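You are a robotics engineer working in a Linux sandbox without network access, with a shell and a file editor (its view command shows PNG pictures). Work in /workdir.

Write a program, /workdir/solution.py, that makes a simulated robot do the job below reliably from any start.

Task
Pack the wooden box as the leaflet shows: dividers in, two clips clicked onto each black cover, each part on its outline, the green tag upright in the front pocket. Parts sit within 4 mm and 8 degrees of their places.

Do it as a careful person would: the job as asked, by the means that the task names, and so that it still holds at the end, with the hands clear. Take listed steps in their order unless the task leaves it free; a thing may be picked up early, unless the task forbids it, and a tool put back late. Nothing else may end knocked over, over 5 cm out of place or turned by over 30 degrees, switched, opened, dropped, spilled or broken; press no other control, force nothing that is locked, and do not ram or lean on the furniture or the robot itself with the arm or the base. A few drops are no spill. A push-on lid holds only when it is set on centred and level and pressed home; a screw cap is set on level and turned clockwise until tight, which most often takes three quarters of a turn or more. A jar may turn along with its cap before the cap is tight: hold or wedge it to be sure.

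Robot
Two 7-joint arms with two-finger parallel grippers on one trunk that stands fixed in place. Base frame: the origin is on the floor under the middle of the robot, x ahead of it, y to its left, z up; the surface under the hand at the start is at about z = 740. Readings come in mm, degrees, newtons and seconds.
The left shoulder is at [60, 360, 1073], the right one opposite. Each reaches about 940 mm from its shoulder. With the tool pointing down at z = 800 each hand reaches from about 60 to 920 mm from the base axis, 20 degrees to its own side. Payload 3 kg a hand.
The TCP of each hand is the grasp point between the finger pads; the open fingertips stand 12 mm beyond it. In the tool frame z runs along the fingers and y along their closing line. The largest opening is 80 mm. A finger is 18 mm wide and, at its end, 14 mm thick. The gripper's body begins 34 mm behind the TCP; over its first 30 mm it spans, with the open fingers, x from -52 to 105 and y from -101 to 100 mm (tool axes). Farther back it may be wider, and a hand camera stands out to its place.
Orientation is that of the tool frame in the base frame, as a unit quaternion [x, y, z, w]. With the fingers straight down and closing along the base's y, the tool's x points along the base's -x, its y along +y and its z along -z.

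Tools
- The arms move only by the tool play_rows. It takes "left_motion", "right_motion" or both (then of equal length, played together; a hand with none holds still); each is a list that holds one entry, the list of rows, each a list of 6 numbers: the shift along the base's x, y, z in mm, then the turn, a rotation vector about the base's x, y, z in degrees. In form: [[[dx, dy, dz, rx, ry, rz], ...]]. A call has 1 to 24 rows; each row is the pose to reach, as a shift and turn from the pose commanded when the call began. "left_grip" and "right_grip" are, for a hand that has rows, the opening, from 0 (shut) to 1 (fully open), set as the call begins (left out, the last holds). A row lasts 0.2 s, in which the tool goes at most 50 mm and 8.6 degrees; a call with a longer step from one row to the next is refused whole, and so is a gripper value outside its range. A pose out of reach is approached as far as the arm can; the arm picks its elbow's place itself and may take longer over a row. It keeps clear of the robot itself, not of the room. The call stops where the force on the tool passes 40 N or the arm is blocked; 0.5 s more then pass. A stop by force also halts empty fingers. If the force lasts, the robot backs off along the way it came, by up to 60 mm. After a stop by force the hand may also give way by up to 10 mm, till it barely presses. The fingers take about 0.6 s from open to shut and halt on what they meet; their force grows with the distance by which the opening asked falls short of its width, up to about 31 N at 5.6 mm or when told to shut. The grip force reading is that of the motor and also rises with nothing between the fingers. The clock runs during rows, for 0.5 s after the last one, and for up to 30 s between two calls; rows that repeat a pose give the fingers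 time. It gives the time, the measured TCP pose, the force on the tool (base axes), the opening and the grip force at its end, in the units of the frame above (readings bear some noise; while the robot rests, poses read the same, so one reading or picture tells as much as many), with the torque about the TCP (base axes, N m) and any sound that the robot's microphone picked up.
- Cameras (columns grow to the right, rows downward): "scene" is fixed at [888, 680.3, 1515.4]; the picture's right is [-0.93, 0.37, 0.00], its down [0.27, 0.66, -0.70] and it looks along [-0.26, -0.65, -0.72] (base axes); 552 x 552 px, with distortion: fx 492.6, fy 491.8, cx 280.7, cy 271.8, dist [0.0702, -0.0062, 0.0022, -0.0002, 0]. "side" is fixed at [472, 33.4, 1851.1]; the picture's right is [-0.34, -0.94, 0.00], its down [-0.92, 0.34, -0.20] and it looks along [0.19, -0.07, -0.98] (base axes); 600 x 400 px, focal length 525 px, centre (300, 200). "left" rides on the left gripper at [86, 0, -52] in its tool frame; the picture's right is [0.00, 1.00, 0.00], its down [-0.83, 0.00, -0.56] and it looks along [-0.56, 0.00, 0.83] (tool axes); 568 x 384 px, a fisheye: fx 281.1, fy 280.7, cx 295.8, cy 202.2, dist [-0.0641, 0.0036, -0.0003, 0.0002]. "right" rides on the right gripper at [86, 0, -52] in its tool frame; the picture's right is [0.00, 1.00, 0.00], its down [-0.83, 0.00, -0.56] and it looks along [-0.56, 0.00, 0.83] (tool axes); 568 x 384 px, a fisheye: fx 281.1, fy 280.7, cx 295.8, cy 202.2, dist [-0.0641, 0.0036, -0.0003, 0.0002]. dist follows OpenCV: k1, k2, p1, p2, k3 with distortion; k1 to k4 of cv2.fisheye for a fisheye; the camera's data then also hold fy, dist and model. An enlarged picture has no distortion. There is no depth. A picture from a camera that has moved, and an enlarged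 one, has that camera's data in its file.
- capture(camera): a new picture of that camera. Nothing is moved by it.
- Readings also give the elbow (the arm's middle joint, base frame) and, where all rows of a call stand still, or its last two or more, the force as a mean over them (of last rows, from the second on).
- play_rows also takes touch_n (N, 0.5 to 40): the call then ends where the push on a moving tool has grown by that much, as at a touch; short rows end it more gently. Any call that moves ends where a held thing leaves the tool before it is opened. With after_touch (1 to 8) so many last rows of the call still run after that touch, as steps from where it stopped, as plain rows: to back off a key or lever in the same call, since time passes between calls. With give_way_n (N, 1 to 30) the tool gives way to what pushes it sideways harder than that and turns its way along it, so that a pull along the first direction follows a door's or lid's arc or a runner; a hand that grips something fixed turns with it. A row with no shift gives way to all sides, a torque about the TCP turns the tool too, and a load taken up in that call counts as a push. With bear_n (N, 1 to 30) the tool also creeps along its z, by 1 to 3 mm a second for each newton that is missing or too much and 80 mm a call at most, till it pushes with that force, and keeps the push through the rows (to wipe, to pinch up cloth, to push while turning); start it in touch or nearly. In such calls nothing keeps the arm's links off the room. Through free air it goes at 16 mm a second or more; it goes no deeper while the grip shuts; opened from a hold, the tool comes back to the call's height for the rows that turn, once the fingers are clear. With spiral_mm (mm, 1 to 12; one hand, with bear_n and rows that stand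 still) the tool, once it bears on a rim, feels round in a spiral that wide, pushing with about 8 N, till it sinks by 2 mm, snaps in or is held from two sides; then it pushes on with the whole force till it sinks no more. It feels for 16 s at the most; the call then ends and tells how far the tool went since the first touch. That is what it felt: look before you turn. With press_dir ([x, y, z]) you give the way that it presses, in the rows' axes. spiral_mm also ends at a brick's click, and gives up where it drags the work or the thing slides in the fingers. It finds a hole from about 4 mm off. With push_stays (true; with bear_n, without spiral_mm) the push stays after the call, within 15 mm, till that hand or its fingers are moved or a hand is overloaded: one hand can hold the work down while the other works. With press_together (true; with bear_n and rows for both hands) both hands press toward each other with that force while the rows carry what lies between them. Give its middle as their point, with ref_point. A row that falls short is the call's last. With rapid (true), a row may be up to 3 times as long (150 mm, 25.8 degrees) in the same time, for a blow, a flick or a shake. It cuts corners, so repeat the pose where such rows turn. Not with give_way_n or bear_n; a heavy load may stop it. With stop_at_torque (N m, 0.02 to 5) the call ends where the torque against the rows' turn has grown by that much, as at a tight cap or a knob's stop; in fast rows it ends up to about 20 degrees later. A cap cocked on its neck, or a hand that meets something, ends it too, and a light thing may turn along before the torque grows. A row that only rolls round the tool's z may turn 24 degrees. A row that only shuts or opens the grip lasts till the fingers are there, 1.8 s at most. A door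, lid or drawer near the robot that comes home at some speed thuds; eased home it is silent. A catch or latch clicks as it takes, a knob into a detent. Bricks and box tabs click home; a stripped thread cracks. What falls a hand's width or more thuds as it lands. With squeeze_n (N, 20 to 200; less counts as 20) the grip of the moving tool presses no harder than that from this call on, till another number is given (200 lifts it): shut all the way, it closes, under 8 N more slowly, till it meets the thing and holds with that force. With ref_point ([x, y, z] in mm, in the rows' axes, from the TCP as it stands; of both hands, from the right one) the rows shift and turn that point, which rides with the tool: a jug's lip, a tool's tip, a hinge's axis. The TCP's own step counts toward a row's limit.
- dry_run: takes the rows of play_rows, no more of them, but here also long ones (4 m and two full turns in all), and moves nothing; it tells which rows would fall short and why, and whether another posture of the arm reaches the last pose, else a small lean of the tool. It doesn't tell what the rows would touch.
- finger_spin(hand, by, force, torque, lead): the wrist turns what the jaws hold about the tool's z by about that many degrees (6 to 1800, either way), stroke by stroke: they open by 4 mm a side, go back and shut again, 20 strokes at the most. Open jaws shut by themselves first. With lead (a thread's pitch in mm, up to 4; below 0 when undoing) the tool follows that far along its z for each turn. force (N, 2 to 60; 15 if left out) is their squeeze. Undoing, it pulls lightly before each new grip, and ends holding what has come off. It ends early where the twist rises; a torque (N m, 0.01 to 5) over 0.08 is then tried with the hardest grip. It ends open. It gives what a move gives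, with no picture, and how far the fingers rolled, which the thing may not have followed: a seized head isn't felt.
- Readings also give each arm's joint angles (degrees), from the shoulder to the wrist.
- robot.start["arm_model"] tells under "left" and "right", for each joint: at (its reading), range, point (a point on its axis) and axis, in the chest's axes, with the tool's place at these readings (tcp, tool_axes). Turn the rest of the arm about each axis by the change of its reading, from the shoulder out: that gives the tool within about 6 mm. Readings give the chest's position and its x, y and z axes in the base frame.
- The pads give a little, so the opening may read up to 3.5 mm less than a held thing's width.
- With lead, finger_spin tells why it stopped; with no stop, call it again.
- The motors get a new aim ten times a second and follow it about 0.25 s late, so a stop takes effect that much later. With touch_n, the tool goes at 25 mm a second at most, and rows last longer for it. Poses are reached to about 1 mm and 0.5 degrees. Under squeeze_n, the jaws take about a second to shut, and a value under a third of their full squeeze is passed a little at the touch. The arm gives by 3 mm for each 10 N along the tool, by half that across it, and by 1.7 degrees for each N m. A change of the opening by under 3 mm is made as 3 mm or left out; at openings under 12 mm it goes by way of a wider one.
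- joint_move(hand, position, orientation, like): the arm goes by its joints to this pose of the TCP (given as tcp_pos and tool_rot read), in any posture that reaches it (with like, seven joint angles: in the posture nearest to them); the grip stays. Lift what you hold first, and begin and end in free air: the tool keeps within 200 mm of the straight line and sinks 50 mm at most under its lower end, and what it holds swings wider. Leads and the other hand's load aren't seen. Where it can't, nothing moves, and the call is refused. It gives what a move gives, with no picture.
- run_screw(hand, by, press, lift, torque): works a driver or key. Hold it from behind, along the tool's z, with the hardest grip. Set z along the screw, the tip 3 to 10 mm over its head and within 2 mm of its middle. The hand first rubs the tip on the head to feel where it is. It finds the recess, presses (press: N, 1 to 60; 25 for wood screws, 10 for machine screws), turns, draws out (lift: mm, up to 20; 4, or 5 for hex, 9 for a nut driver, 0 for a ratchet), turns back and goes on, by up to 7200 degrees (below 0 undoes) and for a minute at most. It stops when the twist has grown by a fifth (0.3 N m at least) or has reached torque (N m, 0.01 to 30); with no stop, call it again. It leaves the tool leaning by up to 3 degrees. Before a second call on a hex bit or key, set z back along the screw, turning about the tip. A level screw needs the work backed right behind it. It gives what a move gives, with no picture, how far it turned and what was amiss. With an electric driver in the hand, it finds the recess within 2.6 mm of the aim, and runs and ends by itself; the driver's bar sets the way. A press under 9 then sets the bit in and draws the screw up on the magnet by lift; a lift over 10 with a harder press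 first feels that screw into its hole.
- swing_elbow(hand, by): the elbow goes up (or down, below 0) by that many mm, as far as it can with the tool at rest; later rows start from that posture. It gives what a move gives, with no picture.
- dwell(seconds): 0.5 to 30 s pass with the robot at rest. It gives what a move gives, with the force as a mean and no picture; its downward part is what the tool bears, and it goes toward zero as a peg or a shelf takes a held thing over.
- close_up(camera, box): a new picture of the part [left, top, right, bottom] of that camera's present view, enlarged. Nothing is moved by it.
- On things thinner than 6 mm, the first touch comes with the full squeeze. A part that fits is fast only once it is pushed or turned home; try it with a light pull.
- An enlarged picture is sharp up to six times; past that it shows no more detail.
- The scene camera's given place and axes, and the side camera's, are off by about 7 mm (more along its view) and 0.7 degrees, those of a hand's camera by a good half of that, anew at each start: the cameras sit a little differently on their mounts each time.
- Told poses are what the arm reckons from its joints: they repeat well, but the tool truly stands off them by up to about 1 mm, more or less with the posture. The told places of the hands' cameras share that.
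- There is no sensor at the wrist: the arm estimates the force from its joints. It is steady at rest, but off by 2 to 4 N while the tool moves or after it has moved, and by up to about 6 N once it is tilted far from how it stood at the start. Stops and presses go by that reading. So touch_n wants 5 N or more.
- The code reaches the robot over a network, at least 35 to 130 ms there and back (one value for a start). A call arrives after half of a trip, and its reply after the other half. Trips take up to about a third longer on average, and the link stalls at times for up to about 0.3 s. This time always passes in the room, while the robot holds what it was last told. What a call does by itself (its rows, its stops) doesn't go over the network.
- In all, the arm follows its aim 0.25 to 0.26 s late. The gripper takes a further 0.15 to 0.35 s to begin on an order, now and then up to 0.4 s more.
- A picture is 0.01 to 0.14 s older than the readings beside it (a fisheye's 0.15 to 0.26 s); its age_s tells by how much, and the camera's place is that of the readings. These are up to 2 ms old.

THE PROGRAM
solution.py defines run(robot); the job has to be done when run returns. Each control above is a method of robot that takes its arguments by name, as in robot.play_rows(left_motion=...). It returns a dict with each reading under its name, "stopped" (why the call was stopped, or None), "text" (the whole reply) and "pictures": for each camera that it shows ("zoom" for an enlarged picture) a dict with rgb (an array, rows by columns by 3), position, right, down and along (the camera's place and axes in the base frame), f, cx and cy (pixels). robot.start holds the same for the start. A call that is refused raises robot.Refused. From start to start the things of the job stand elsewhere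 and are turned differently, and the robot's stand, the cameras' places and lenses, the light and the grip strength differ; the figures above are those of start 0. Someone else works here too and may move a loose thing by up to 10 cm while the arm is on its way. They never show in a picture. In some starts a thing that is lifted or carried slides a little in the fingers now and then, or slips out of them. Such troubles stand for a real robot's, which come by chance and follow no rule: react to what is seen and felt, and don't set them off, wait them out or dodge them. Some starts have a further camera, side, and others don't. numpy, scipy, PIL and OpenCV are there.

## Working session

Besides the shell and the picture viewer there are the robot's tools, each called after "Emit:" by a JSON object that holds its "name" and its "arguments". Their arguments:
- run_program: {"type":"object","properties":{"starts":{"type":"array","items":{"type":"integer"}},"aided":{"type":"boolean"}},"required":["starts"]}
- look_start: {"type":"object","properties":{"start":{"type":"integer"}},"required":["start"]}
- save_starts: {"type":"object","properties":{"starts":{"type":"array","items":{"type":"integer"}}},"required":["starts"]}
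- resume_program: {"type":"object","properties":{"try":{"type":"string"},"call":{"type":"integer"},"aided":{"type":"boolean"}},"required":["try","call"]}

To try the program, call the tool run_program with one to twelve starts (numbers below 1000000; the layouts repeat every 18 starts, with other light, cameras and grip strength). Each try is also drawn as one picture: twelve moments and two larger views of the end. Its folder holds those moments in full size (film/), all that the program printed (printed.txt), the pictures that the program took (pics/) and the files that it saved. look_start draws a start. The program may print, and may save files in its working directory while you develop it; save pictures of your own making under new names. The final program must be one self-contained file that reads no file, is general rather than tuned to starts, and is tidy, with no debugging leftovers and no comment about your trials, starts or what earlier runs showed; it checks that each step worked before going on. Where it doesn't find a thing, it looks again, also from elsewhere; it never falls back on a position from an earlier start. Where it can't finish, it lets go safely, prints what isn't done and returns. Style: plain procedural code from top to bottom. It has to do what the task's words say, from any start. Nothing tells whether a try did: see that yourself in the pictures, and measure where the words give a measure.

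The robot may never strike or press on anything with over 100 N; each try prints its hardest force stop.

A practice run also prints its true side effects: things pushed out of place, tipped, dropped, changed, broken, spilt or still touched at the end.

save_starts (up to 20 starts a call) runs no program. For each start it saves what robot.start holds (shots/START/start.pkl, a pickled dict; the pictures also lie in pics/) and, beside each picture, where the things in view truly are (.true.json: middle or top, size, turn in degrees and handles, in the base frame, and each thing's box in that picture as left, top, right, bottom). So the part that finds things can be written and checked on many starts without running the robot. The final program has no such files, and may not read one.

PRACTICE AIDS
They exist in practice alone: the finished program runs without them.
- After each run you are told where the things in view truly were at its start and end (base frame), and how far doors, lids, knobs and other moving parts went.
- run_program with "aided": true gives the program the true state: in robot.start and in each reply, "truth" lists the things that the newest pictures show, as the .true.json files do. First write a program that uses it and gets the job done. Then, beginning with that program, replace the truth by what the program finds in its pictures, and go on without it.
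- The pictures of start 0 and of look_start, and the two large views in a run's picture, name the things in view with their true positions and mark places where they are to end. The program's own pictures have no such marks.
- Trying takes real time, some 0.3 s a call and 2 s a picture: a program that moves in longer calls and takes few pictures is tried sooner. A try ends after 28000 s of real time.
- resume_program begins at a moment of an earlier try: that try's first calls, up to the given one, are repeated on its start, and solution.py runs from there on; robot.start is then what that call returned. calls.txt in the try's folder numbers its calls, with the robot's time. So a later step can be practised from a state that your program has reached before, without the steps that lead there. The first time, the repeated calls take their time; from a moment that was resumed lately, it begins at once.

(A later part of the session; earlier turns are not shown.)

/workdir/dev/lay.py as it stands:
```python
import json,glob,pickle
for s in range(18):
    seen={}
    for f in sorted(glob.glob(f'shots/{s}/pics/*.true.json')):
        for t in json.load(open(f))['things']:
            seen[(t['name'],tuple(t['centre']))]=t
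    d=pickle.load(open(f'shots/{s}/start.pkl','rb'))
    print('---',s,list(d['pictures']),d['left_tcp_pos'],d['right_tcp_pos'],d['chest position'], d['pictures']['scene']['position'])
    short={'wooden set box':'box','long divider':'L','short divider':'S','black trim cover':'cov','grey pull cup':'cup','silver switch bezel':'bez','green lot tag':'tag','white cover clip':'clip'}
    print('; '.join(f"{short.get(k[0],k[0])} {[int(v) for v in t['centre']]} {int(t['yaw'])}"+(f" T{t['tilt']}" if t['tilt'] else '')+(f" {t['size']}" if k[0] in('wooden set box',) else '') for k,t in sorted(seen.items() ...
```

```bash
cd /workdir && cat src/00_head.py src/10_arm.py dev/rec.py dev/logio.py dev/geo.py dev/ba.py dev/mont.py; cat solution.py | tail -60
```

```text
import cv2
import numpy as np
from scipy import ndimage
from scipy.optimize import least_squares
from scipy.spatial.transform import Rotation

SIDE = {"left": 1, "right": -1}
OTHER = {"left": "right", "right": "left"}
ARM_LENGTH = 719.0
S = {}

# ------------------------------------------------------------------ moving the arms

def turn(yaw, pitch=0.0):
    """Tool axes for fingers pointing down, headed `yaw`, leaning `pitch` toward that heading."""
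    return (Rotation.from_euler("ZY", [yaw, -pitch], degrees=True) * Rotation.from_quat([0, 1, 0, 0])).as_matrix()


def wrap(angle, period=360.0):
    return (angle + period / 2) % period - period / 2


def bearing(hand, p):
    """Direction of p as seen from the hand's shoulder."""
    d = np.asarray(p)[:2] - S["shoulder"][hand][:2]
    return np.degrees(np.arctan2(d[1], d[0]))


def tcp(hand):
    return np.array(S["read"][hand + "_tcp_pos"], float)


def tool_axes(hand):
    return Rotation.from_quat(S["read"][hand + "_tool_rot"]).as_matrix()


def width(hand):
    return S["read"][hand + "_width"]


def push(hand):
    return S["read"][hand + "_contact_force"][2]


def adopt_pose(hand):
    """Take the measured pose as the commanded one."""
    axes = tool_axes(hand)
    yaw = np.degrees(np.arctan2(-axes[0, 1], axes[1, 1]))
    near = bearing(hand, tcp(hand)) + SIDE[hand] * S["read"][hand + "_joint angles"][6]
    yaw = near + wrap(yaw - near)
    ahead = axes[0, 2] * np.cos(np.radians(yaw)) + axes[1, 2] * np.sin(np.radians(yaw))
    S["aim"][hand] = dict(p=tcp(hand), axes=axes, yaw=yaw, pitch=np.degrees(np.arctan2(ahead, -axes[2, 2])))


def wrist_yaw(hand, p, yaw):
    """The whole turn of `yaw` that the last joint allows at p, or None."""
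    middle = bearing(hand, p) - SIDE[hand] * 50
    offset = wrap(yaw - middle)
    return middle + offset if abs(offset) <= 145 else None


def reach_left(hand, p, yaw, pitch=0.0):
    """How many mm the arm could still stretch at this pose."""
    along = turn(yaw, pitch)[:, 2]
    d = S["shoulder"][hand] - (np.asarray(p) - 207 * along)
    height = d @ along
    return ARM_LENGTH - np.hypot(np.linalg.norm(d - height * along) - 88, height)


def play(hand, poses, **options):
    """Play (p, yaw, pitch) poses as rows; False if the arm was stopped or fell short."""
    aim = S["aim"][hand]
    rows = [[*(p - aim["p"]), *Rotation.from_matrix(turn(yaw, pitch) @ aim["axes"].T).as_rotvec(degrees=True)]
            for p, yaw, pitch in poses]
    reply = S["robot"].play_rows(**{hand + "_motion": [np.round(rows, 3).tolist()]}, **options)
    S["read"] = reply
    S["heard"] += reply.get("heard", "")
    if reply["stopped"] or "out of reach" in reply["text"]:
        adopt_pose(hand)
        return False
    p, yaw, pitch = poses[-1]
    S["aim"][hand] = dict(p=np.array(p, float), axes=turn(yaw, pitch), yaw=yaw, pitch=pitch)
    return True


def move(hand, p, yaw=None, pitch=None, step=40.0, rest=0, **options):
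    """Go straight to a pose, `step` mm a row at the most, then hold still for `rest` rows."""
    aim = S["aim"][hand]
    a = np.r_[aim["p"], aim["yaw"], aim["pitch"]]
    b = np.r_[p, aim["yaw"] if yaw is None else yaw, aim["pitch"] if pitch is None else pitch]
    count = int(max(1, np.ceil(np.linalg.norm((b - a)[:3]) / step), np.ceil(np.linalg.norm((b - a)[3:]) / 7.5)))
    shares = np.arange(1, count + 1) / count
    if count >= 4:
        shares = np.r_[0.4 / count, 0.4 / count + shares[:-1] * (count - 0.8) / (count - 1), 1.0]
    poses = [(q[:3], q[3], q[4]) for q in a + np.outer(np.r_[shares, np.ones(rest)], b - a)]
    return all(play(hand, poses[i:i + 22], **options) for i in range(0, len(poses), 22))
import pickle as _pickle
class Rec:
    """dev only: logs every call"""
    def __init__(s,robot):
        s._r=robot; s.start=robot.start; s.Refused=robot.Refused; s._f=open('log.pkl','wb'); s.n=0
        s._put('start',{},robot.start)
    def _put(s,name,kw,r):
        r=dict(r); r['pictures']={k:{**v,'rgb':cv2.imencode('.png',v['rgb'],[cv2.IMWRITE_PNG_COMPRESSION,1])[1]} for k,v in r.get('pictures',{}).items()}
        _pickle.dump((name,kw,r),s._f); s._f.flush()
    def __getattr__(s,name):
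        def f(**kw):
            try: r=getattr(s._r,name)(**kw)
            except s.Refused as e:
                s._put(name,kw,{'refused':str(e)}); raise
            s.n+=1; s._put(name,kw,r); return r
        return f
import pickle, cv2, numpy as np, glob
def load(run):
    fs=glob.glob(f'/workdir/runs/{run}*/log.pkl'); assert len(fs)==1,fs
    out=[]
    with open(fs[0],'rb') as f:
        while True:
            try: n,kw,r=pickle.load(f)
            except Exception: break
            for v in r.get('pictures',{}).values(): v['rgb']=cv2.imdecode(v['rgb'],cv2.IMREAD_COLOR)
            out.append((n,kw,r))
    return out
import numpy as np, cv2, sys
sys.path.insert(0,'/workdir/dev')
from logio import *
from scipy.spatial.transform import Rotation as Rot
from scipy.optimize import least_squares
from scipy import ndimage as ndi
np.set_printoptions(precision=2,suppress=True,linewidth=200)
def axes(c):
    M=np.array([c['right'],c['down'],c['along']]); u,_,v=np.linalg.svd(M); return u@v
def camof(c,mount=np.zeros(6)):
    A=axes(c); return c['position']+mount[:3]@A, Rot.from_rotvec(mount[3:],degrees=True).as_matrix()@A
def pix(c,Q):
    X,Y,Z=Q[...,0],Q[...,1],Q[...,2]
    if c.get('model')=='fisheye':
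        r=np.hypot(X,Y)+1e-12; t=np.arctan2(r,Z); k=c['dist']; td=t*(1+k[0]*t**2+k[1]*t**4+k[2]*t**6+k[3]*t**8)
        return np.stack([c['f']*td*X/r+c['cx'],c['fy']*td*Y/r+c['cy']],-1)
    Z=np.maximum(Z,1e-3)
    return np.stack([c['f']*X/Z+c['cx'],c['f']*Y/Z+c['cy']],-1)
def proj(c,P,mount=np.zeros(6)):
    p,A=camof(c,mount); return pix(c,(P-p)@A.T)
def place(pose,P):
    return Rot.from_euler('z',pose[3],degrees=True).apply(P.reshape(-1,3)).reshape(P.shape)+pose[:3]
def ortho(c,pose,z,xr,yr,res,mount=np.zeros(6)):
    X,Y=np.meshgrid(np.arange(xr[0],xr[1],res),np.arange(yr[1],yr[0],-res))
    uv=proj(c,place(pose,np.stack([X,Y,X*0+z],-1)),mount).astype(np.float32)
    return cv2.remap(c['rgb'],uv[...,0],uv[...,1],cv2.INTER_CUBIC)
from geo import *
def outline_pts(g):
    px,py,hw,hh=g; P=[];T=[]
    for i in(-1,0,1):
        for j in(-1,1):
            for s in(-1,1):
                for t in np.linspace(-38,38,14): P.append([i*px+s*hw,j*py+t,0]);T.append([0,1,0])
                for t in np.linspace(-15,15,6): P.append([i*px+t,j*py+s*hh,0]);T.append([1,0,0])
    return np.array(P),np.array(T,float)
def search(c,P,T,mount,w,kind='dark',sig=1.2,gray=None):
    if gray is None: gray=np.log(c['rgb'].astype(np.float32).mean(2)+8)
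    u=proj(c,P,mount); t=proj(c,P+T*0.5,mount)-u; t/=np.linalg.norm(t,axis=1)[:,None]+1e-9; n=np.c_[-t[:,1],t[:,0]]
    s=np.arange(-w-5,w+5.01,0.5); a=np.arange(-3,3.1,1)
    G=(u[:,None,None]+n[:,None,None]*s[None,:,None,None]+t[:,None,None]*a[None,None,:,None])
    pr=ndi.map_coordinates(gray,[G[...,1],G[...,0]],order=1,mode='nearest').mean(2)
    r=ndi.gaussian_filter1d(pr,sig*2,axis=1,order=2)*(sig*2)**2 if kind=='dark' else np.abs(ndi.gaussian_filter1d(pr,sig*2,axis=1,order=1))*sig*2
    r[:,:10]=-9; r[:,-10:]=-9
    k=r.argmax(1); i=np.arange(len(k)); a_,b_,c_=r[i,k-1],r[i,k],r[i,k+1]
    d=s[k]+0.5*0.5*(a_-c_)/(a_-2*b_+c_-1e-9)
    H,W=gray.shape
    ok=(u[:,0]>5)&(u[:,0]<W-5)&(u[:,1]>5)&(u[:,1]<H-5)&(a_>-9)&(c_>-9)
    return u+n*d[:,None],n,b_,ok
def getviews(run,mode='cam',kind='close_up'):
    L=load(run); V=[]; last=None
    for n,kw,r in L:
        if n=='play_rows': last=r
        if n==kind and (kind=='capture' or kw['box'][0]==146):
            h=kw['camera']; c=dict(r['pictures']['zoom' if kind=='close_up' else h]); c['hand']=h
            if mode=='tcp':
                A=axes(c); M=np.array([[0,1,0],[-0.827,0,-0.5622],[-0.5622,0,0.827]])
                R=A.T@M
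                c['position']=np.array(last[h+'_tcp_pos'])+R@np.array([86.3,0,-53])
            V.append(c)
    t=[t for t in L[0][2]['truth'] if t['name']=='wooden set box'][0]
    pose=np.array([*t['centre'][:2],746,t['yaw']],float); pose[:3]=place(pose,np.array([0,4.5,0.]))
    return V,pose
def fit(V,pose,freeg=True,g0=(94,54,22,46.5)):
    x=np.r_[pose,np.zeros(6),g0]
    for w in(12,8,4,3,3):
        obs=[]
        for c in V:
            P,T=outline_pts(x[10:14]); Pw=place(x[:4],P); Tw=place(np.r_[0,0,0,x[3]],T)
            q,n,b,ok=search(c,Pw,Tw,x[4:10],w if 'model' not in c else max(2,w*0.7),sig=1.2 if 'model' not in c else 1.0)
            p,_=camof(c,x[4:10]); pl=Rot.from_euler('z',-x[3],degrees=True).apply(p-x[:3])
            top=P+(pl-P)*(52/pl[2]); ok&=(abs(top[:,0])<136)&(abs(top[:,1])<104)&(b>0.04)
            obs.append((q,n,ok))
        def res(x,split=False):
            Pw=place(x[:4],outline_pts(x[10:14])[0])
            r=[((proj(c,Pw,x[4:10])-q)*n).sum(1)[ok] for c,(q,n,ok) in zip(V,obs)]
            if split: return r
            return np.r_[np.concatenate(r),(x[10:14]-g0)*(0 if freeg else 1000)]
        x=least_squares(res,x,loss='cauchy',f_scale=max(0.5,w/6)).x
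    return x,res(x,True),obs
if __name__=='__main__':
  for run in('006_start0','006_start9'):
    for mode,kind in(('cam','close_up'),('tcp','close_up'),('cam','capture')):
        V,pose=getviews(run,mode,kind)
        for h in('left','right'):
            x,r,_=fit([c for c in V if c['hand']==h],pose)
            print(run,mode,kind,h,x,np.array([np.median(abs(a)) for a in r]))
import sys
from PIL import Image, ImageDraw
# usage: mont.py cols size rot files...
cols=int(sys.argv[1]); size=int(sys.argv[2]); rot=int(sys.argv[3]); fs=sys.argv[4:]
ims=[Image.open(f).convert('RGB').rotate(rot) for f in fs]
ims=[i.resize((size,int(i.height*size/i.width)),Image.LANCZOS) for i in ims]
h=max(i.height for i in ims)
W=Image.new('RGB',(size*cols,h*((len(ims)+cols-1)//cols)))
for k,i in enumerate(ims):
    ImageDraw.Draw(i).text((3,3),fs[k].split('/')[-1],fill=(255,255,0))
    W.paste(i,(size*(k%cols),h*(k//cols)))
W.save('/workdir/dev/m.png')
    rows = [[*(p - aim["p"]), *Rotation.from_matrix(turn(yaw, pitch) @ aim["axes"].T).as_rotvec(degrees=True)]
            for p, yaw, pitch in poses]
    reply = S["robot"].play_rows(**{hand + "_motion": [np.round(rows, 3).tolist()]}, **options)
    S["read"] = reply
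    S["heard"] += reply.get("heard", "")
    if reply["stopped"] or "out of reach" in reply["text"]:
        adopt_pose(hand)
        return False
    p, yaw, pitch = poses[-1]
    S["aim"][hand] = dict(p=np.array(p, float), axes=turn(yaw, pitch), yaw=yaw, pitch=pitch)
    return True


def move(hand, p, yaw=None, pitch=None, step=40.0, rest=0, **options):
    """Go straight to a pose, `step` mm a row at the most, then hold still for `rest` rows."""
    aim = S["aim"][hand]
    a = np.r_[aim["p"], aim["yaw"], aim["pitch"]]
    b = np.r_[p, aim["yaw"] if yaw is None else yaw, aim["pitch"] if pitch is None else pitch]
    count = int(max(1, np.ceil(np.linalg.norm((b - a)[:3]) / step), np.ceil(np.linalg.norm((b - a)[3:]) / 7.5)))
    shares = np.arange(1, count + 1) / count
    if count >= 4:
        shares = np.r_[0.4 / count, 0.4 / count + shares[:-1] * (count - 0.8) / (count - 1), 1.0]
    poses = [(q[:3], q[3], q[4]) for q in a + np.outer(np.r_[shares, np.ones(rest)], b - a)]
    return all(play(hand, poses[i:i + 22], **options) for i in range(0, len(poses), 22))
import pickle as _pickle
class Rec:
    """dev only: logs every call"""
    def __init__(s,robot):
        s._r=robot; s.start=robot.start; s.Refused=robot.Refused; s._f=open('log.pkl','wb'); s.n=0
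        s._put('start',{},robot.start)
    def _put(s,name,kw,r):
        r=dict(r); r['pictures']={k:{**v,'rgb':cv2.imencode('.png',v['rgb'],[cv2.IMWRITE_PNG_COMPRESSION,1])[1]} for k,v in r.get('pictures',{}).items()}
        _pickle.dump((name,kw,r),s._f); s._f.flush()
    def __getattr__(s,name):
        def f(**kw):
            try: r=getattr(s._r,name)(**kw)
            except s.Refused as e:
                s._put(name,kw,{'refused':str(e)}); raise
            s.n+=1; s._put(name,kw,r); return r
        return f
def run(robot):
    robot=Rec(robot)
    S.update(robot=robot,read=robot.start,aim={},heard='',shoulder={h:np.array(robot.start['arm_model'][h]['point'][0])+robot.start['chest position'] for h in SIDE})
    for h in SIDE: adopt_pose(h)
    t=[t for t in robot.start['truth'] if t['name']=='wooden set box'][0]
    C=np.array(t['centre'],float)
    for h in SIDE: move(h,[380,SIDE[h]*560,1040],0,0)
    for h,ys in(('left',(430,130)),('right',(-470,-170))):
        for p,pitch in(([560,ys[0],1040],-20),([740,ys[0],1000],0),([740,ys[1],1000],0),([560,ys[1],1040],-20)):
            if not move(h,p,0,pitch,rest=1): print('short',h,p)
            robot.capture(camera=h)
        az=bearing(h,C)
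        for dy,z in((0,950),(-50,900),(50,920)):
            yaw=az+dy; d=np.array([np.cos(np.radians(yaw)),np.sin(np.radians(yaw)),0]); p=C-d*10; p[2]=z
            back=np.array([np.cos(np.radians(az)),np.sin(np.radians(az)),0])
            while reach_left(h,p,yaw,-8)<12: p=p-5*back
            if not move(h,p,yaw,-8,rest=2): print('short',h,p,S['read']['text'])
            robot.close_up(camera=h,box=[136,20,456,340])
        for b in([150,240,250,340],[340,240,440,340]): robot.close_up(camera=h,box=b)
        move(h,[380,SIDE[h]*560,1040],0,0)
```

View /workdir/start0/pics/000_scene.png

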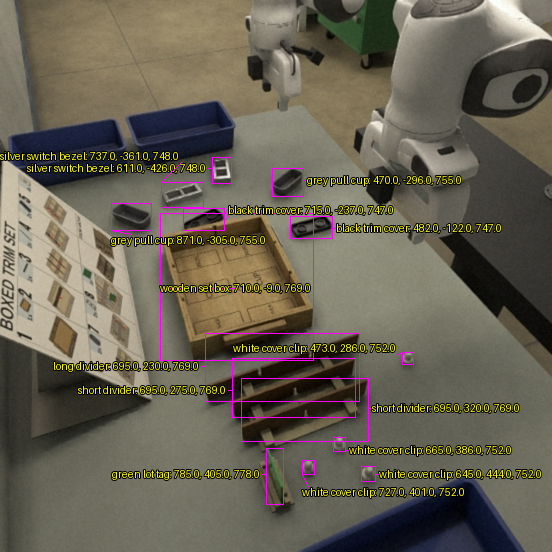

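```bash
cd /workdir && ls runs/012_start3 runs/012_start3/pics && python dev/mont.py 3 568 0 $(ls runs/012_start3/pics/*left.png runs/012_start3/pics/*right.png | head -12) && python dev/lay.py | head -60; cat shots/0/pics/000_scene.true.json | head -c 2500
```

```text
runs/012_start3:
calls.txt
film
film.png
log.pkl
pics
printed.txt
solution.py

runs/012_start3/pics:
000_left.json
000_left.png
000_right.json
000_right.png
000_scene.json
000_scene.png
000_side.json
000_side.png
005_left.json
005_left.png
007_left.json
007_left.png
010_left.json
010_left.png
012_left.json
012_left.png
014_zoom.json
014_zoom.png
017_zoom.json
017_zoom.png
019_zoom.json
019_zoom.png
020_zoom.json
020_zoom.png
021_zoom.json
021_zoom.png
025_right.json
025_right.png
027_right.json
027_right.png
030_right.json
030_right.png
032_right.json
032_right.png
034_zoom.json
034_zoom.png
037_zoom.json
037_zoom.png
039_zoom.json
039_zoom.png
040_zoom.json
040_zoom.png
041_zoom.json
041_zoom.png
--- 0 ['scene', 'right', 'left', 'side'] [517.6, 226.7, 1060.0] [519.2, -261.5, 1020.8] [0.1, 0.0, 1073.1] [ 888.   680.3 1515.4]
cov [482, -122, 747] -90; cov [715, -237, 747] -71; tag [785, 405, 778] -90; cup [470, -296, 755] -59; cup [871, -305, 755] 40; L [695, 230, 769] 0; S [695, 275, 769] 0; S [695, 320, 769] 0; bez [611, -426, 748] -13; bez [737, -361, 748] 96; clip [473, 286, 752] -77; clip [645, 444, 752] -63; clip [665, 386, 752] -92; clip [727, 401, 752] 171; box [710, -9, 769] -93 [330.0, 247.0, 58.0]
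--- 1 ['scene', 'right', 'left', 'side'] [642.6, 248.9, 1003.5] [517.2, -228.8, 1069.5] [-0.0, -0.2, 1072.9] [ 960.6  592.6 1551.3]
cov [586, -234, 747] -96; cov [754, -252, 747] -95; blue stock tote [670, 600, 777] -90; tag [785, 405, 778] -90; cup [488, -337, 755] 47; cup [615, -317, 755] -91; L [695, 230, 769] 0; S [695, 275, 769] 0; S [695, 320, 769] 0; bez [647, -421, 748] -175; bez [805, -327, 748] -92; clip [461, 294, 752] -88; clip [536, 381, 752] -85; clip [666, 391, 752] -49; clip [706, 435, 752] -90; box [612, 18, 769] -28 [330.0, 247.0, 58.0]
--- 2 ['scene', 'right', 'left', 'side'] [608.0, 256.6, 1031.4] [513.1, -136.0, 1086.0] [0.1, -0.0, 1073.0] [ 928.1  461.6 1772.7]
cov [572, -237, 747] -72; cov [713, -159, 747] -59; blue stock tote [670, 600, 777] -90; tag [785, 405, 778] -90; cup [606, -356, 755] -109; cup [648, -456, 755] 102; L [695, 230, 769] 0; S [695, 275, 769] 0; S [695, 320, 769] 0; bez [404, -42, 748] 8; bez [890, -405, 748] -147; clip [467, 342, 752] 176; clip [561, 395, 752] -10; clip [603, 416, 752] -77; clip [671, 422, 752] -173; box [657, 57, 769] 176 [330.0, 247.0, 58.0]
--- 3 ['scene', 'right', 'left', 'side'] [532.4, 123.4, 1027.1] [463.3, -268.8, 1061.0] [0.1, -0.1, 1073.1] [ 672.5  721.8 1482.3]
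cov [581, -285, 747] -60; cov [712, -265, 747] -89; tag [835, 355, 778] -90; cup [722, -359, 755] -103; cup [932, -339, 755] 0; L [745, 180, 769] 0; S [745, 225, 769] 0; S [745, 270, 769] 0; bez [556, -480, 748] 48; bez [791, -447, 748] -90; clip [549, 363, 752] -78; clip [659, 363, 752] -94; clip [700, 398, 752] -107; clip [745, 333, 752] -108; box [734, -43, 769] 87 [330.0, 247.0, 58.0]
--- 4 ['scene', 'right', 'left', 'side'] [587.6, 373.2, 992.6] [545.3, -104.4, 1033.0] [0.1, -0.0, 1073.1] [ 980.6  547.3 1706.8]
cov [567, -125, 747] -83; cov [737, -115, 747] -80; blue stock tote [670, 700, 777] -90; tag [785, 505, 778] -90; cup [415, -124, 755] -38; cup [473, -277, 755] 63; L [695, 330, 769] 0; S [695, 375, 769] 0; S [695, 420, 769] 0; bez [640, -251, 748] 25; bez [865, -220, 748] 157; clip [532, 383, 752] 15; clip [548, 432, 752] -79; clip [625, 552, 752] 164; clip [718, 508, 752] -25; box [636, 103, 769] -13 [330.0, 247.0, 58.0]
--- 5 ['scene', 'right', 'left', 'side'] [326.7, 684.3, 1008.6] [533.2, -150.4, 1030.6] [0.2, -0.1, 1073.0] [ 393.8 -712.1 2017.4]
cov [556, -161, 747] -114; cov [797, -133, 747] 97; blue stock tote [670, 700, 777] -90; tag [785, 505, 778] -90; cup [504, -273, 755] 22; cup [795, -220, 755] -95; L [695, 330, 769] 0; S [695, 375, 769] 0; S [695, 420, 769] 0; bez [435, -133, 748] -62; bez [688, -358, 748] 124; clip [515, 429, 752] -124; clip [533, 503, 752] -90; clip [601, 503, 752] -82; clip [620, 550, 752] 127; box [669, 89, 769] -96 [330.0, 247.0, 58.0]
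--- 6 ['scene', 'right', 'left', 'side'] [600.5, 248.3, 1082.8] [548.1, -247.5, 1020.5] [-0.0, -0.1, 1072.9] [  -8.3  794.5 1094.4]
cov [654, -228, 747] -82; cov [824, -169, 747] -100; blue stock tote [720, -550, 777] -90; tag [835, 455, 778] -90; cup [496, 28, 755] -4; cup [768, -303, 755] -135; L [745, 280, 769] 0; S [745, 325, 769] 0; S [745, 370, 769] 0; bez [535, -245, 748] 133; bez [815, -403, 748] 104; clip [526, 399, 752] -106; clip [599, 344, 752] -3; clip [706, 487, 752] -108; clip [754, 460, 752] -84; box [730, 60, 769] -96 [330.0, 247.0, 58.0]
--- 7 ['scene', 'right', 'left', 'side'] [494.0, 191.0, 1068.1] [495.1, -215.5, 1012.3] [-0.0, -0.2, 1073.1] [ 332.7  745.4 1389.7]
cov [571, -250, 747] -89; cov [768, -235, 747] -88; tag [785, 405, 778] -90; cup [489, -86, 755] -173; cup [592, -440, 755] -70; L [695, 230, 769] 0; S [695, 275, 769] 0; S [695, 320, 769] 0; bez [552, -335, 748] -60; bez [689, -343, 748] -102; clip [437, 352, 752] -86; clip [550, 331, 752] -64; clip [560, 426, 752] -176; clip [628, 427, 752] -84; box [706, -24, 769] -94 [330.0, 247.0, 58.0]
--- 8 ['scene', 'right', 'left', 'side'] [648.3, 221.1, 1088.7] [510.8, -401.8, 1020.4] [0.0, 0.0, 1073.2] [ 939.4  492.6 1608.1]
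cov [604, -335, 747] -87; cov [810, -311, 747] -99; blue stock tote [670, -700, 777] -90; tag [785, 305, 778] -90; cup [436, -345, 755] 32; cup [534, -543, 755] 148; L [695, 130, 769] 0; S [695, 175, 769] 0; S [695, 220, 769] 0; bez [769, -572, 748] -97; bez [898, -493, 748] 65; clip [463, 253, 752] -104; clip [555, 321, 752] -81; clip [574, 268, 752] -15; clip [851, 198, 752] -114; box [640, -80, 769] -16 [330.0, 247.0, 58.0]
--- 9 ['scene', 'right', 'left', 'side'] [405.6, 64.1, 1082.3] [566.0, -320.7, 1080.0] [0.1, 0.0, 1072.9] [ 179.6  607.1 1516.8]
cov [575, -358, 747] -92; cov [708, -348, 747] -71; tag [785, 305, 778] -90; cup [479, -182, 755] 47; cup [485, -292, 755] -179; L [695, 130, 769] 0; S [695, 175, 769] 0; S [695, 220, 769] 0; bez [475, -531, 748] -78; bez [842, -425, 748] -114; clip [491, 252, 752] -55; clip [554, 301, 752] -74; clip [661, 286, 752] -178; clip [710, 281, 752] -94; box [692, -100, 769] -95 [330.0, 247.0, 58.0]
--- 10 ['scene', 'right', 'left', 'side'] [568.2, 222.2, 1074.8] [513.5, -296.8, 1054.5] [-0.0, 0.1, 1073.0] [ 383.1 -937.4 1444.3]
cov [466, -237, 747] -122; cov [709, -327, 747] -102; tag [785, 355, 778] -90; cup [726, -410, 755] -92; cup [886, -344, 755] 131; L [695, 180, 769] 0; S [695, 225, 769] 0; S [695, 270, 769] 0; bez [455, -358, 748] 116; bez [506, -511, 748] -112; clip [550, 303, 752] 139; clip [588, 390, 752] -69; clip [627, 335, 752] -117; clip [844, 244, 752] -64; box [718, -38, 769] -89 [330.0, 247.0, 58.0]
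--- 11 ['scene', 'right', 'left', 'side'] [592.3, 175.4, 1047.0] [533.6, -305.7, 1010.1] [-0.1, -0.1, 1073.0] [ 905.1  121.2 1847.3]
cov [618, -327, 747] -92; cov [778, -297, 747] -71; blue stock tote [670, 500, 777] -90; tag [785, 305, 778] -90; cup [587, -432, 755] 45; cup [825, -474, 755] 140; L [695, 130, 769] 0; S [695, 175, 769] 0; S [695, 220, 769] 0; bez [506, -317, 748] -2; bez [670, -214, 748] 87; clip [519, 284, 752] -47; clip [544, 241, 752] -104; clip [603, 346, 752] -69; clip [728, 314, 752] -44; box [577, -40, 769] -179 [330.0, 247.0, 58.0]
--- 12 ['scene', 'right', 'left', 'side'] [547.6, 163.6, 1054.6] [542.8, -279.8, 1075.7] [-0.0, -0.0, 1072.9] [ 691.5  732.2 1542.1]
cov [521, -244, 747] -63; cov [665, -227, 747] -126; tag [785, 405, 778] -90; cup [725, -328, 755] 100; cup [826, -275, 755] 13; L [695, 230, 769] 0; S [695, 275, 769] 0; S [695, 320, 769] 0; bez [580, -458, 748] -60; bez [878, -406, 748] -121; clip [422, 311, 752] -70; clip [480, 347, 752] -83; clip [600, 388, 752] -95; clip [687, 417, 752] -108; box [642, 7, 769] -87 [330.0, 247.0, 58.0]
--- 13 ['scene', 'right', 'left', 'side'] [547.1, 183.8, 1096.6] [319.3, -690.1, 996.9] [0.0, -0.0, 1072.8] [ 275.6 -834.1 1647.6]
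cov [573, -320, 747] -99; cov [709, -331, 747] -101; blue stock tote [670, -700, 777] -90; tag [785, 305, 778] -90; cup [677, -441, 755] -97; cup [818, -401, 755] 89; L [695, 130, 769] 0; S [695, 175, 769] 0; S [695, 220, 769] 0; bez [438, -456, 748] -101; bez [808, -509, 748] 65; clip [546, 178, 752] -50; clip [578, 334, 752] -96; clip [643, 287, 752] -71; clip [659, 345, 752] 6; box [664, -85, 769] -97 [330.0, 247.0, 58.0]
--- 14 ['scene', 'right', 'left', 'side'] [544.5, 350.5, 997.7] [566.3, -161.5, 1034.3] [-0.0, -0.1, 1073.0] [ 999.1  810.7 1499.6]
cov [529, -155, 747] -99; cov [742, -141, 747] -94; blue stock tote [670, 700, 777] -90; tag [785, 505, 778] -90; cup [473, 93, 755] 21; cup [897, -232, 755] -54; L [695, 330, 769] 0; S [695, 375, 769] 0; S [695, 420, 769] 0; bez [567, -257, 748] -60; bez [735, -225, 748] -119; clip [525, 448, 752] -118; clip [531, 408, 752] -99; clip [690, 521, 752] -91; clip [734, 515, 752] -73; box [678, 86, 769] -94 [330.0, 247.0, 58.0]
--- 15 ['scene', 'right', 'left', 'side'] [581.8, 213.1, 1091.6] [491.6, -336.3, 1061.5] [0.0, -0.1, 1073.0] [ 526.1 -876.5 1443.3]
cov [593, -312, 747] -88; cov [800, -284, 747] -101; blue stock tote [670, 500, 777] -90; tag [785, 305, 778] -90; cup [475, -333, 755] -70; cup [868, -385, 755] 126; L [695, 130, 769] 0; S [695, 175, 769] 0; S [695, 220, 769] 0; bez [612, -469, 748] 177; bez [720, -475, 748] -94; clip [535, 237, 752] -126; clip [608, 324, 752] -67; clip [690, 331, 752] -80; clip [699, 291, 752] -86; box [653, -61, 769] 6 [330.0, 247.0, 58.0]
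--- 16 ['scene', 'right', 'left', 'side'] [479.5, 78.4, 1015.8] [444.7, -421.6, 1098.1] [0.1, 0.1, 1072.9] [ 333.9  467.7 1668.2]
cov [607, -442, 747] -72; cov [736, -431, 747] -91; tag [785, 205, 778] -90; cup [581, -609, 755] -54; cup [821, -495, 755] 91; L [695, 30, 769] 0; S [695, 75, 769] 0; S [695, 120, 769] 0; bez [438, -434, 748] 41; bez [798, -606, 748] -137; clip [421, 166, 752] -1; clip [562, 148, 752] 95; clip [639, 240, 752] -95; clip [725, 182, 752] -11; box [669, -213, 769] -97 [330.0, 247.0, 58.0]
--- 17 ['scene', 'right', 'left', 'side'] [527.7, 19.8, 1058.8] [429.4, -516.0, 994.7] [-0.0, -0.1, 1073.0] [ 932.4 -858.3 1578.4]
cov [604, -418, 747] -95; cov [759, -439, 747] -97; blue stock tote [670, -800, 777] -90; tag [785, 205, 778] -90; cup [473, -517, 755] 54; cup [647, -506, 755] -91; L [695, 30, 769] 0; S [695, 75, 769] 0; S [695, 120, 769] 0; bez [520, -653, 748] -9; bez [731, -623, 748] -15; clip [508, 131, 752] -78; clip [536, 191, 752] 156; clip [584, 195, 752] -80; clip [687, 207, 752] -60; box [585, -242, 769] -2 [330.0, 247.0, 58.0]
{"time_s": 0.0, "things": [{"name": "wooden set box", "centre": [710.0, -9.0, 769.0], "size": [330.0, 247.0, 58.0], "yaw": -93.0, "tilt": 0, "foot_top_z": [740.0, 798.0], "box": [160, 213, 313, 360]}, {"name": "long divider", "centre": [695.0, 230.0, 769.0], "size": [290.0, 4.0, 46.0], "yaw": 0.0, "tilt": 0, "foot_top_z": [746.0, 792.0], "box": [205, 333, 359, 401]}, {"name": "short divider", "centre": [695.0, 320.0, 769.0], "size": [224.0, 4.0, 46.0], "yaw": 0.0, "tilt": 0, "foot_top_z": [746.0, 792.0], "box": [241, 378, 368, 441]}, {"name": "short divider", "centre": [695.0, 275.0, 769.0], "size": [224.0, 4.0, 46.0], "yaw": 0.0, "tilt": 0, "foot_top_z": [746.0, 792.0], "box": [232, 358, 355, 417]}, {"name": "black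 trim cover", "centre": [482.0, -122.0, 747.0], "size": [42.0, 96.0, 15.0], "yaw": -90.0, "tilt": 0, "foot_top_z": [740.0, 755.0], "box": [290, 216, 332, 238]}, {"name": "grey pull cup", "centre": [470.0, -296.0, 755.0], "size": [42.0, 94.0, 30.0], "yaw": -59.0, "tilt": 0, "foot_top_z": [740.0, 770.0], "box": [272, 168, 303, 196]}, {"name": "silver switch bezel", "centre": [611.0, -426.0, 748.0], "size": [44.0, 96.0, 17.0], "yaw": -13.0, "tilt": 0, "foot_top_z": [740.0, 757.0], "box": [212, 157, 231, 183]}, {"name": "black trim cover", "centre": [715.0, -237.0, 747.0], "size": [42.0, 96.0, 15.0], "yaw": -71.0, "tilt": 0, "foot_top_z": [740.0, 755.0], "box": [183, 208, 224, 230]}, {"name": "grey pull cup", "centre": [871.0, -305.0, 755.0], "size": [42.0, 94.0, 30.0], "yaw": 40.0, "tilt": 0, "foot_top_z": [740.0, 770.0], "box": [111, 203, 151, 230]}, {"name": "silver switch bezel", "centre": [737.0, -361.0, 748.0], "size": [44.0, 96.0, 17.0], "yaw": 96.0, "tilt": 0, "foot_top_z": [740.0, 757.0], "box": [161, 182, 203, 207]}, {"name": "green lot tag", "centre": [785.0, 405.0, 778.0], "size": [60.0, 4.0, 64.0], "yaw": -90.0, "tilt": 0, "foot_top_z": [746.0, 810.0], "box": [266, 448, 283, 504]}, {"name": "white cover clip", "centre": [473.0, 286.0, 752.0], "size": [20.0, 19.0, 24.0], "yaw": -77.0, "tilt": 0, "foot_top_z": [740.0, 764.0], "box": [402, 352, 413, 364]}, {"name": "white cover clip", "centre": [645.0, 444.0, 752.0], "size": [20.0, 19.0, 24.0], "yaw": -63.0, "tilt": 0, "foot_top_z": [740.0, 764.0], "box": [361, 466, 375, 481]}, {"name": "white cover clip", "centre": [665.0, 386.0, 752.0], "size": [20.0, 19.0, 24.0], "yaw": -92.0, "tilt": 0, "foot_top_z": [740.0, 764.0], "box": [333, 437, 345, 451]}, {"name": "white cover clip", "centre": [
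```

View /workdir/dev/m.png

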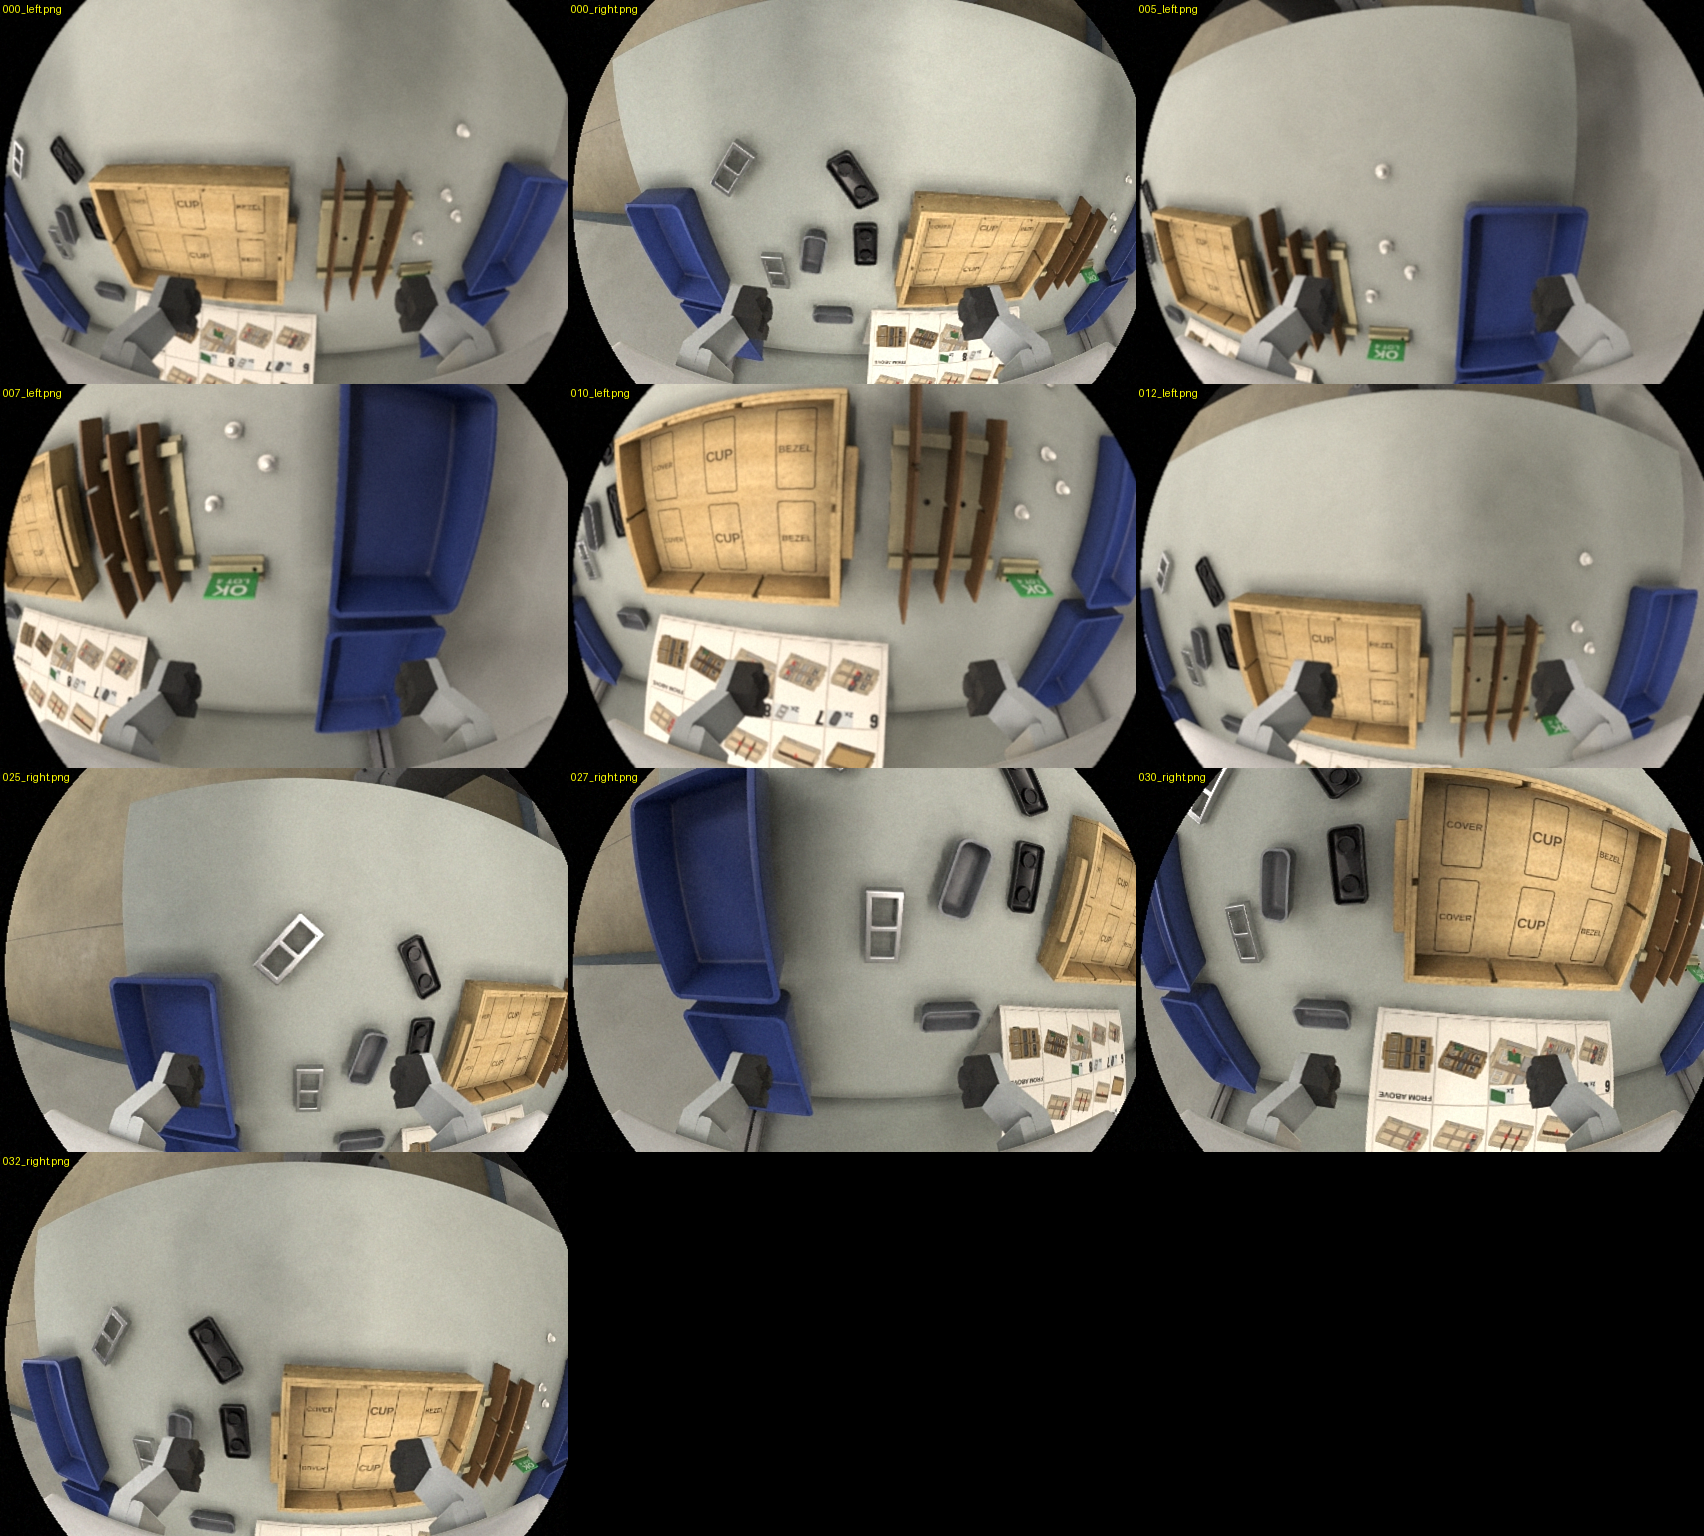

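```bash
cd /workdir && fs=""; for s in 1 2 4 5 6 8 11 14 16; do fs="$fs $(ls runs/012_start$s/pics/*left.png | sed -n 2p) $(ls runs/012_start$s/pics/*right.png | sed -n 3p)"; done; python dev/mont.py 4 450 0 $fs
```

```text
(no output)
```

View /workdir/dev/m.png

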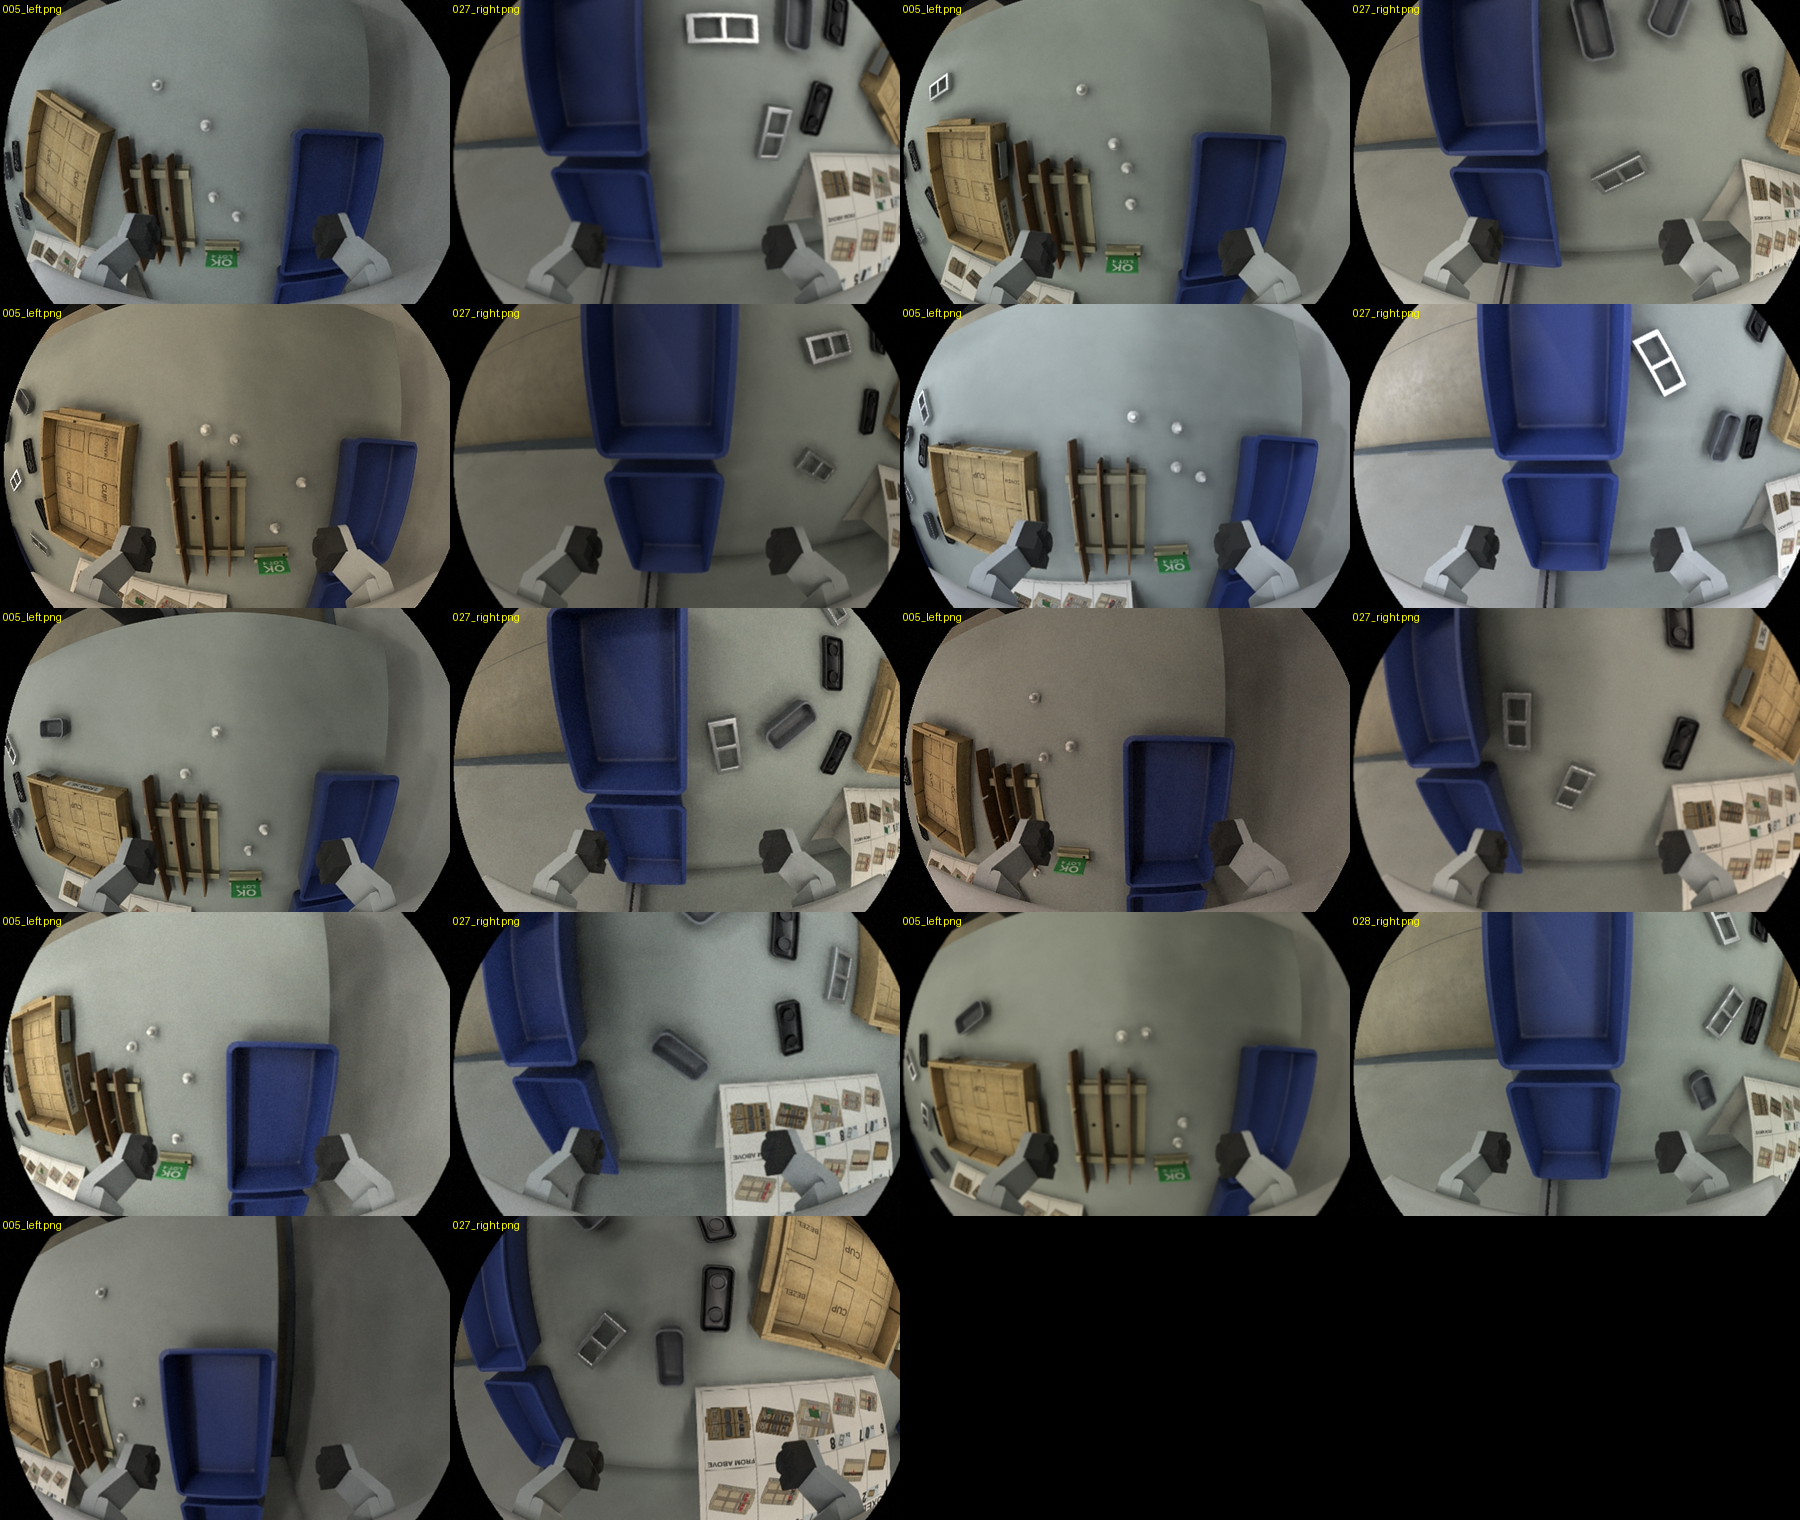

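```bash
cd /workdir && python dev/mont.py 3 600 0 shots/16/pics/000_scene.png shots/17/pics/000_scene.png shots/16/pics/000_side.png shots/17/pics/000_side.png shots/15/pics/000_scene.png shots/13/pics/000_scene.png
```

```text
(no output)
```

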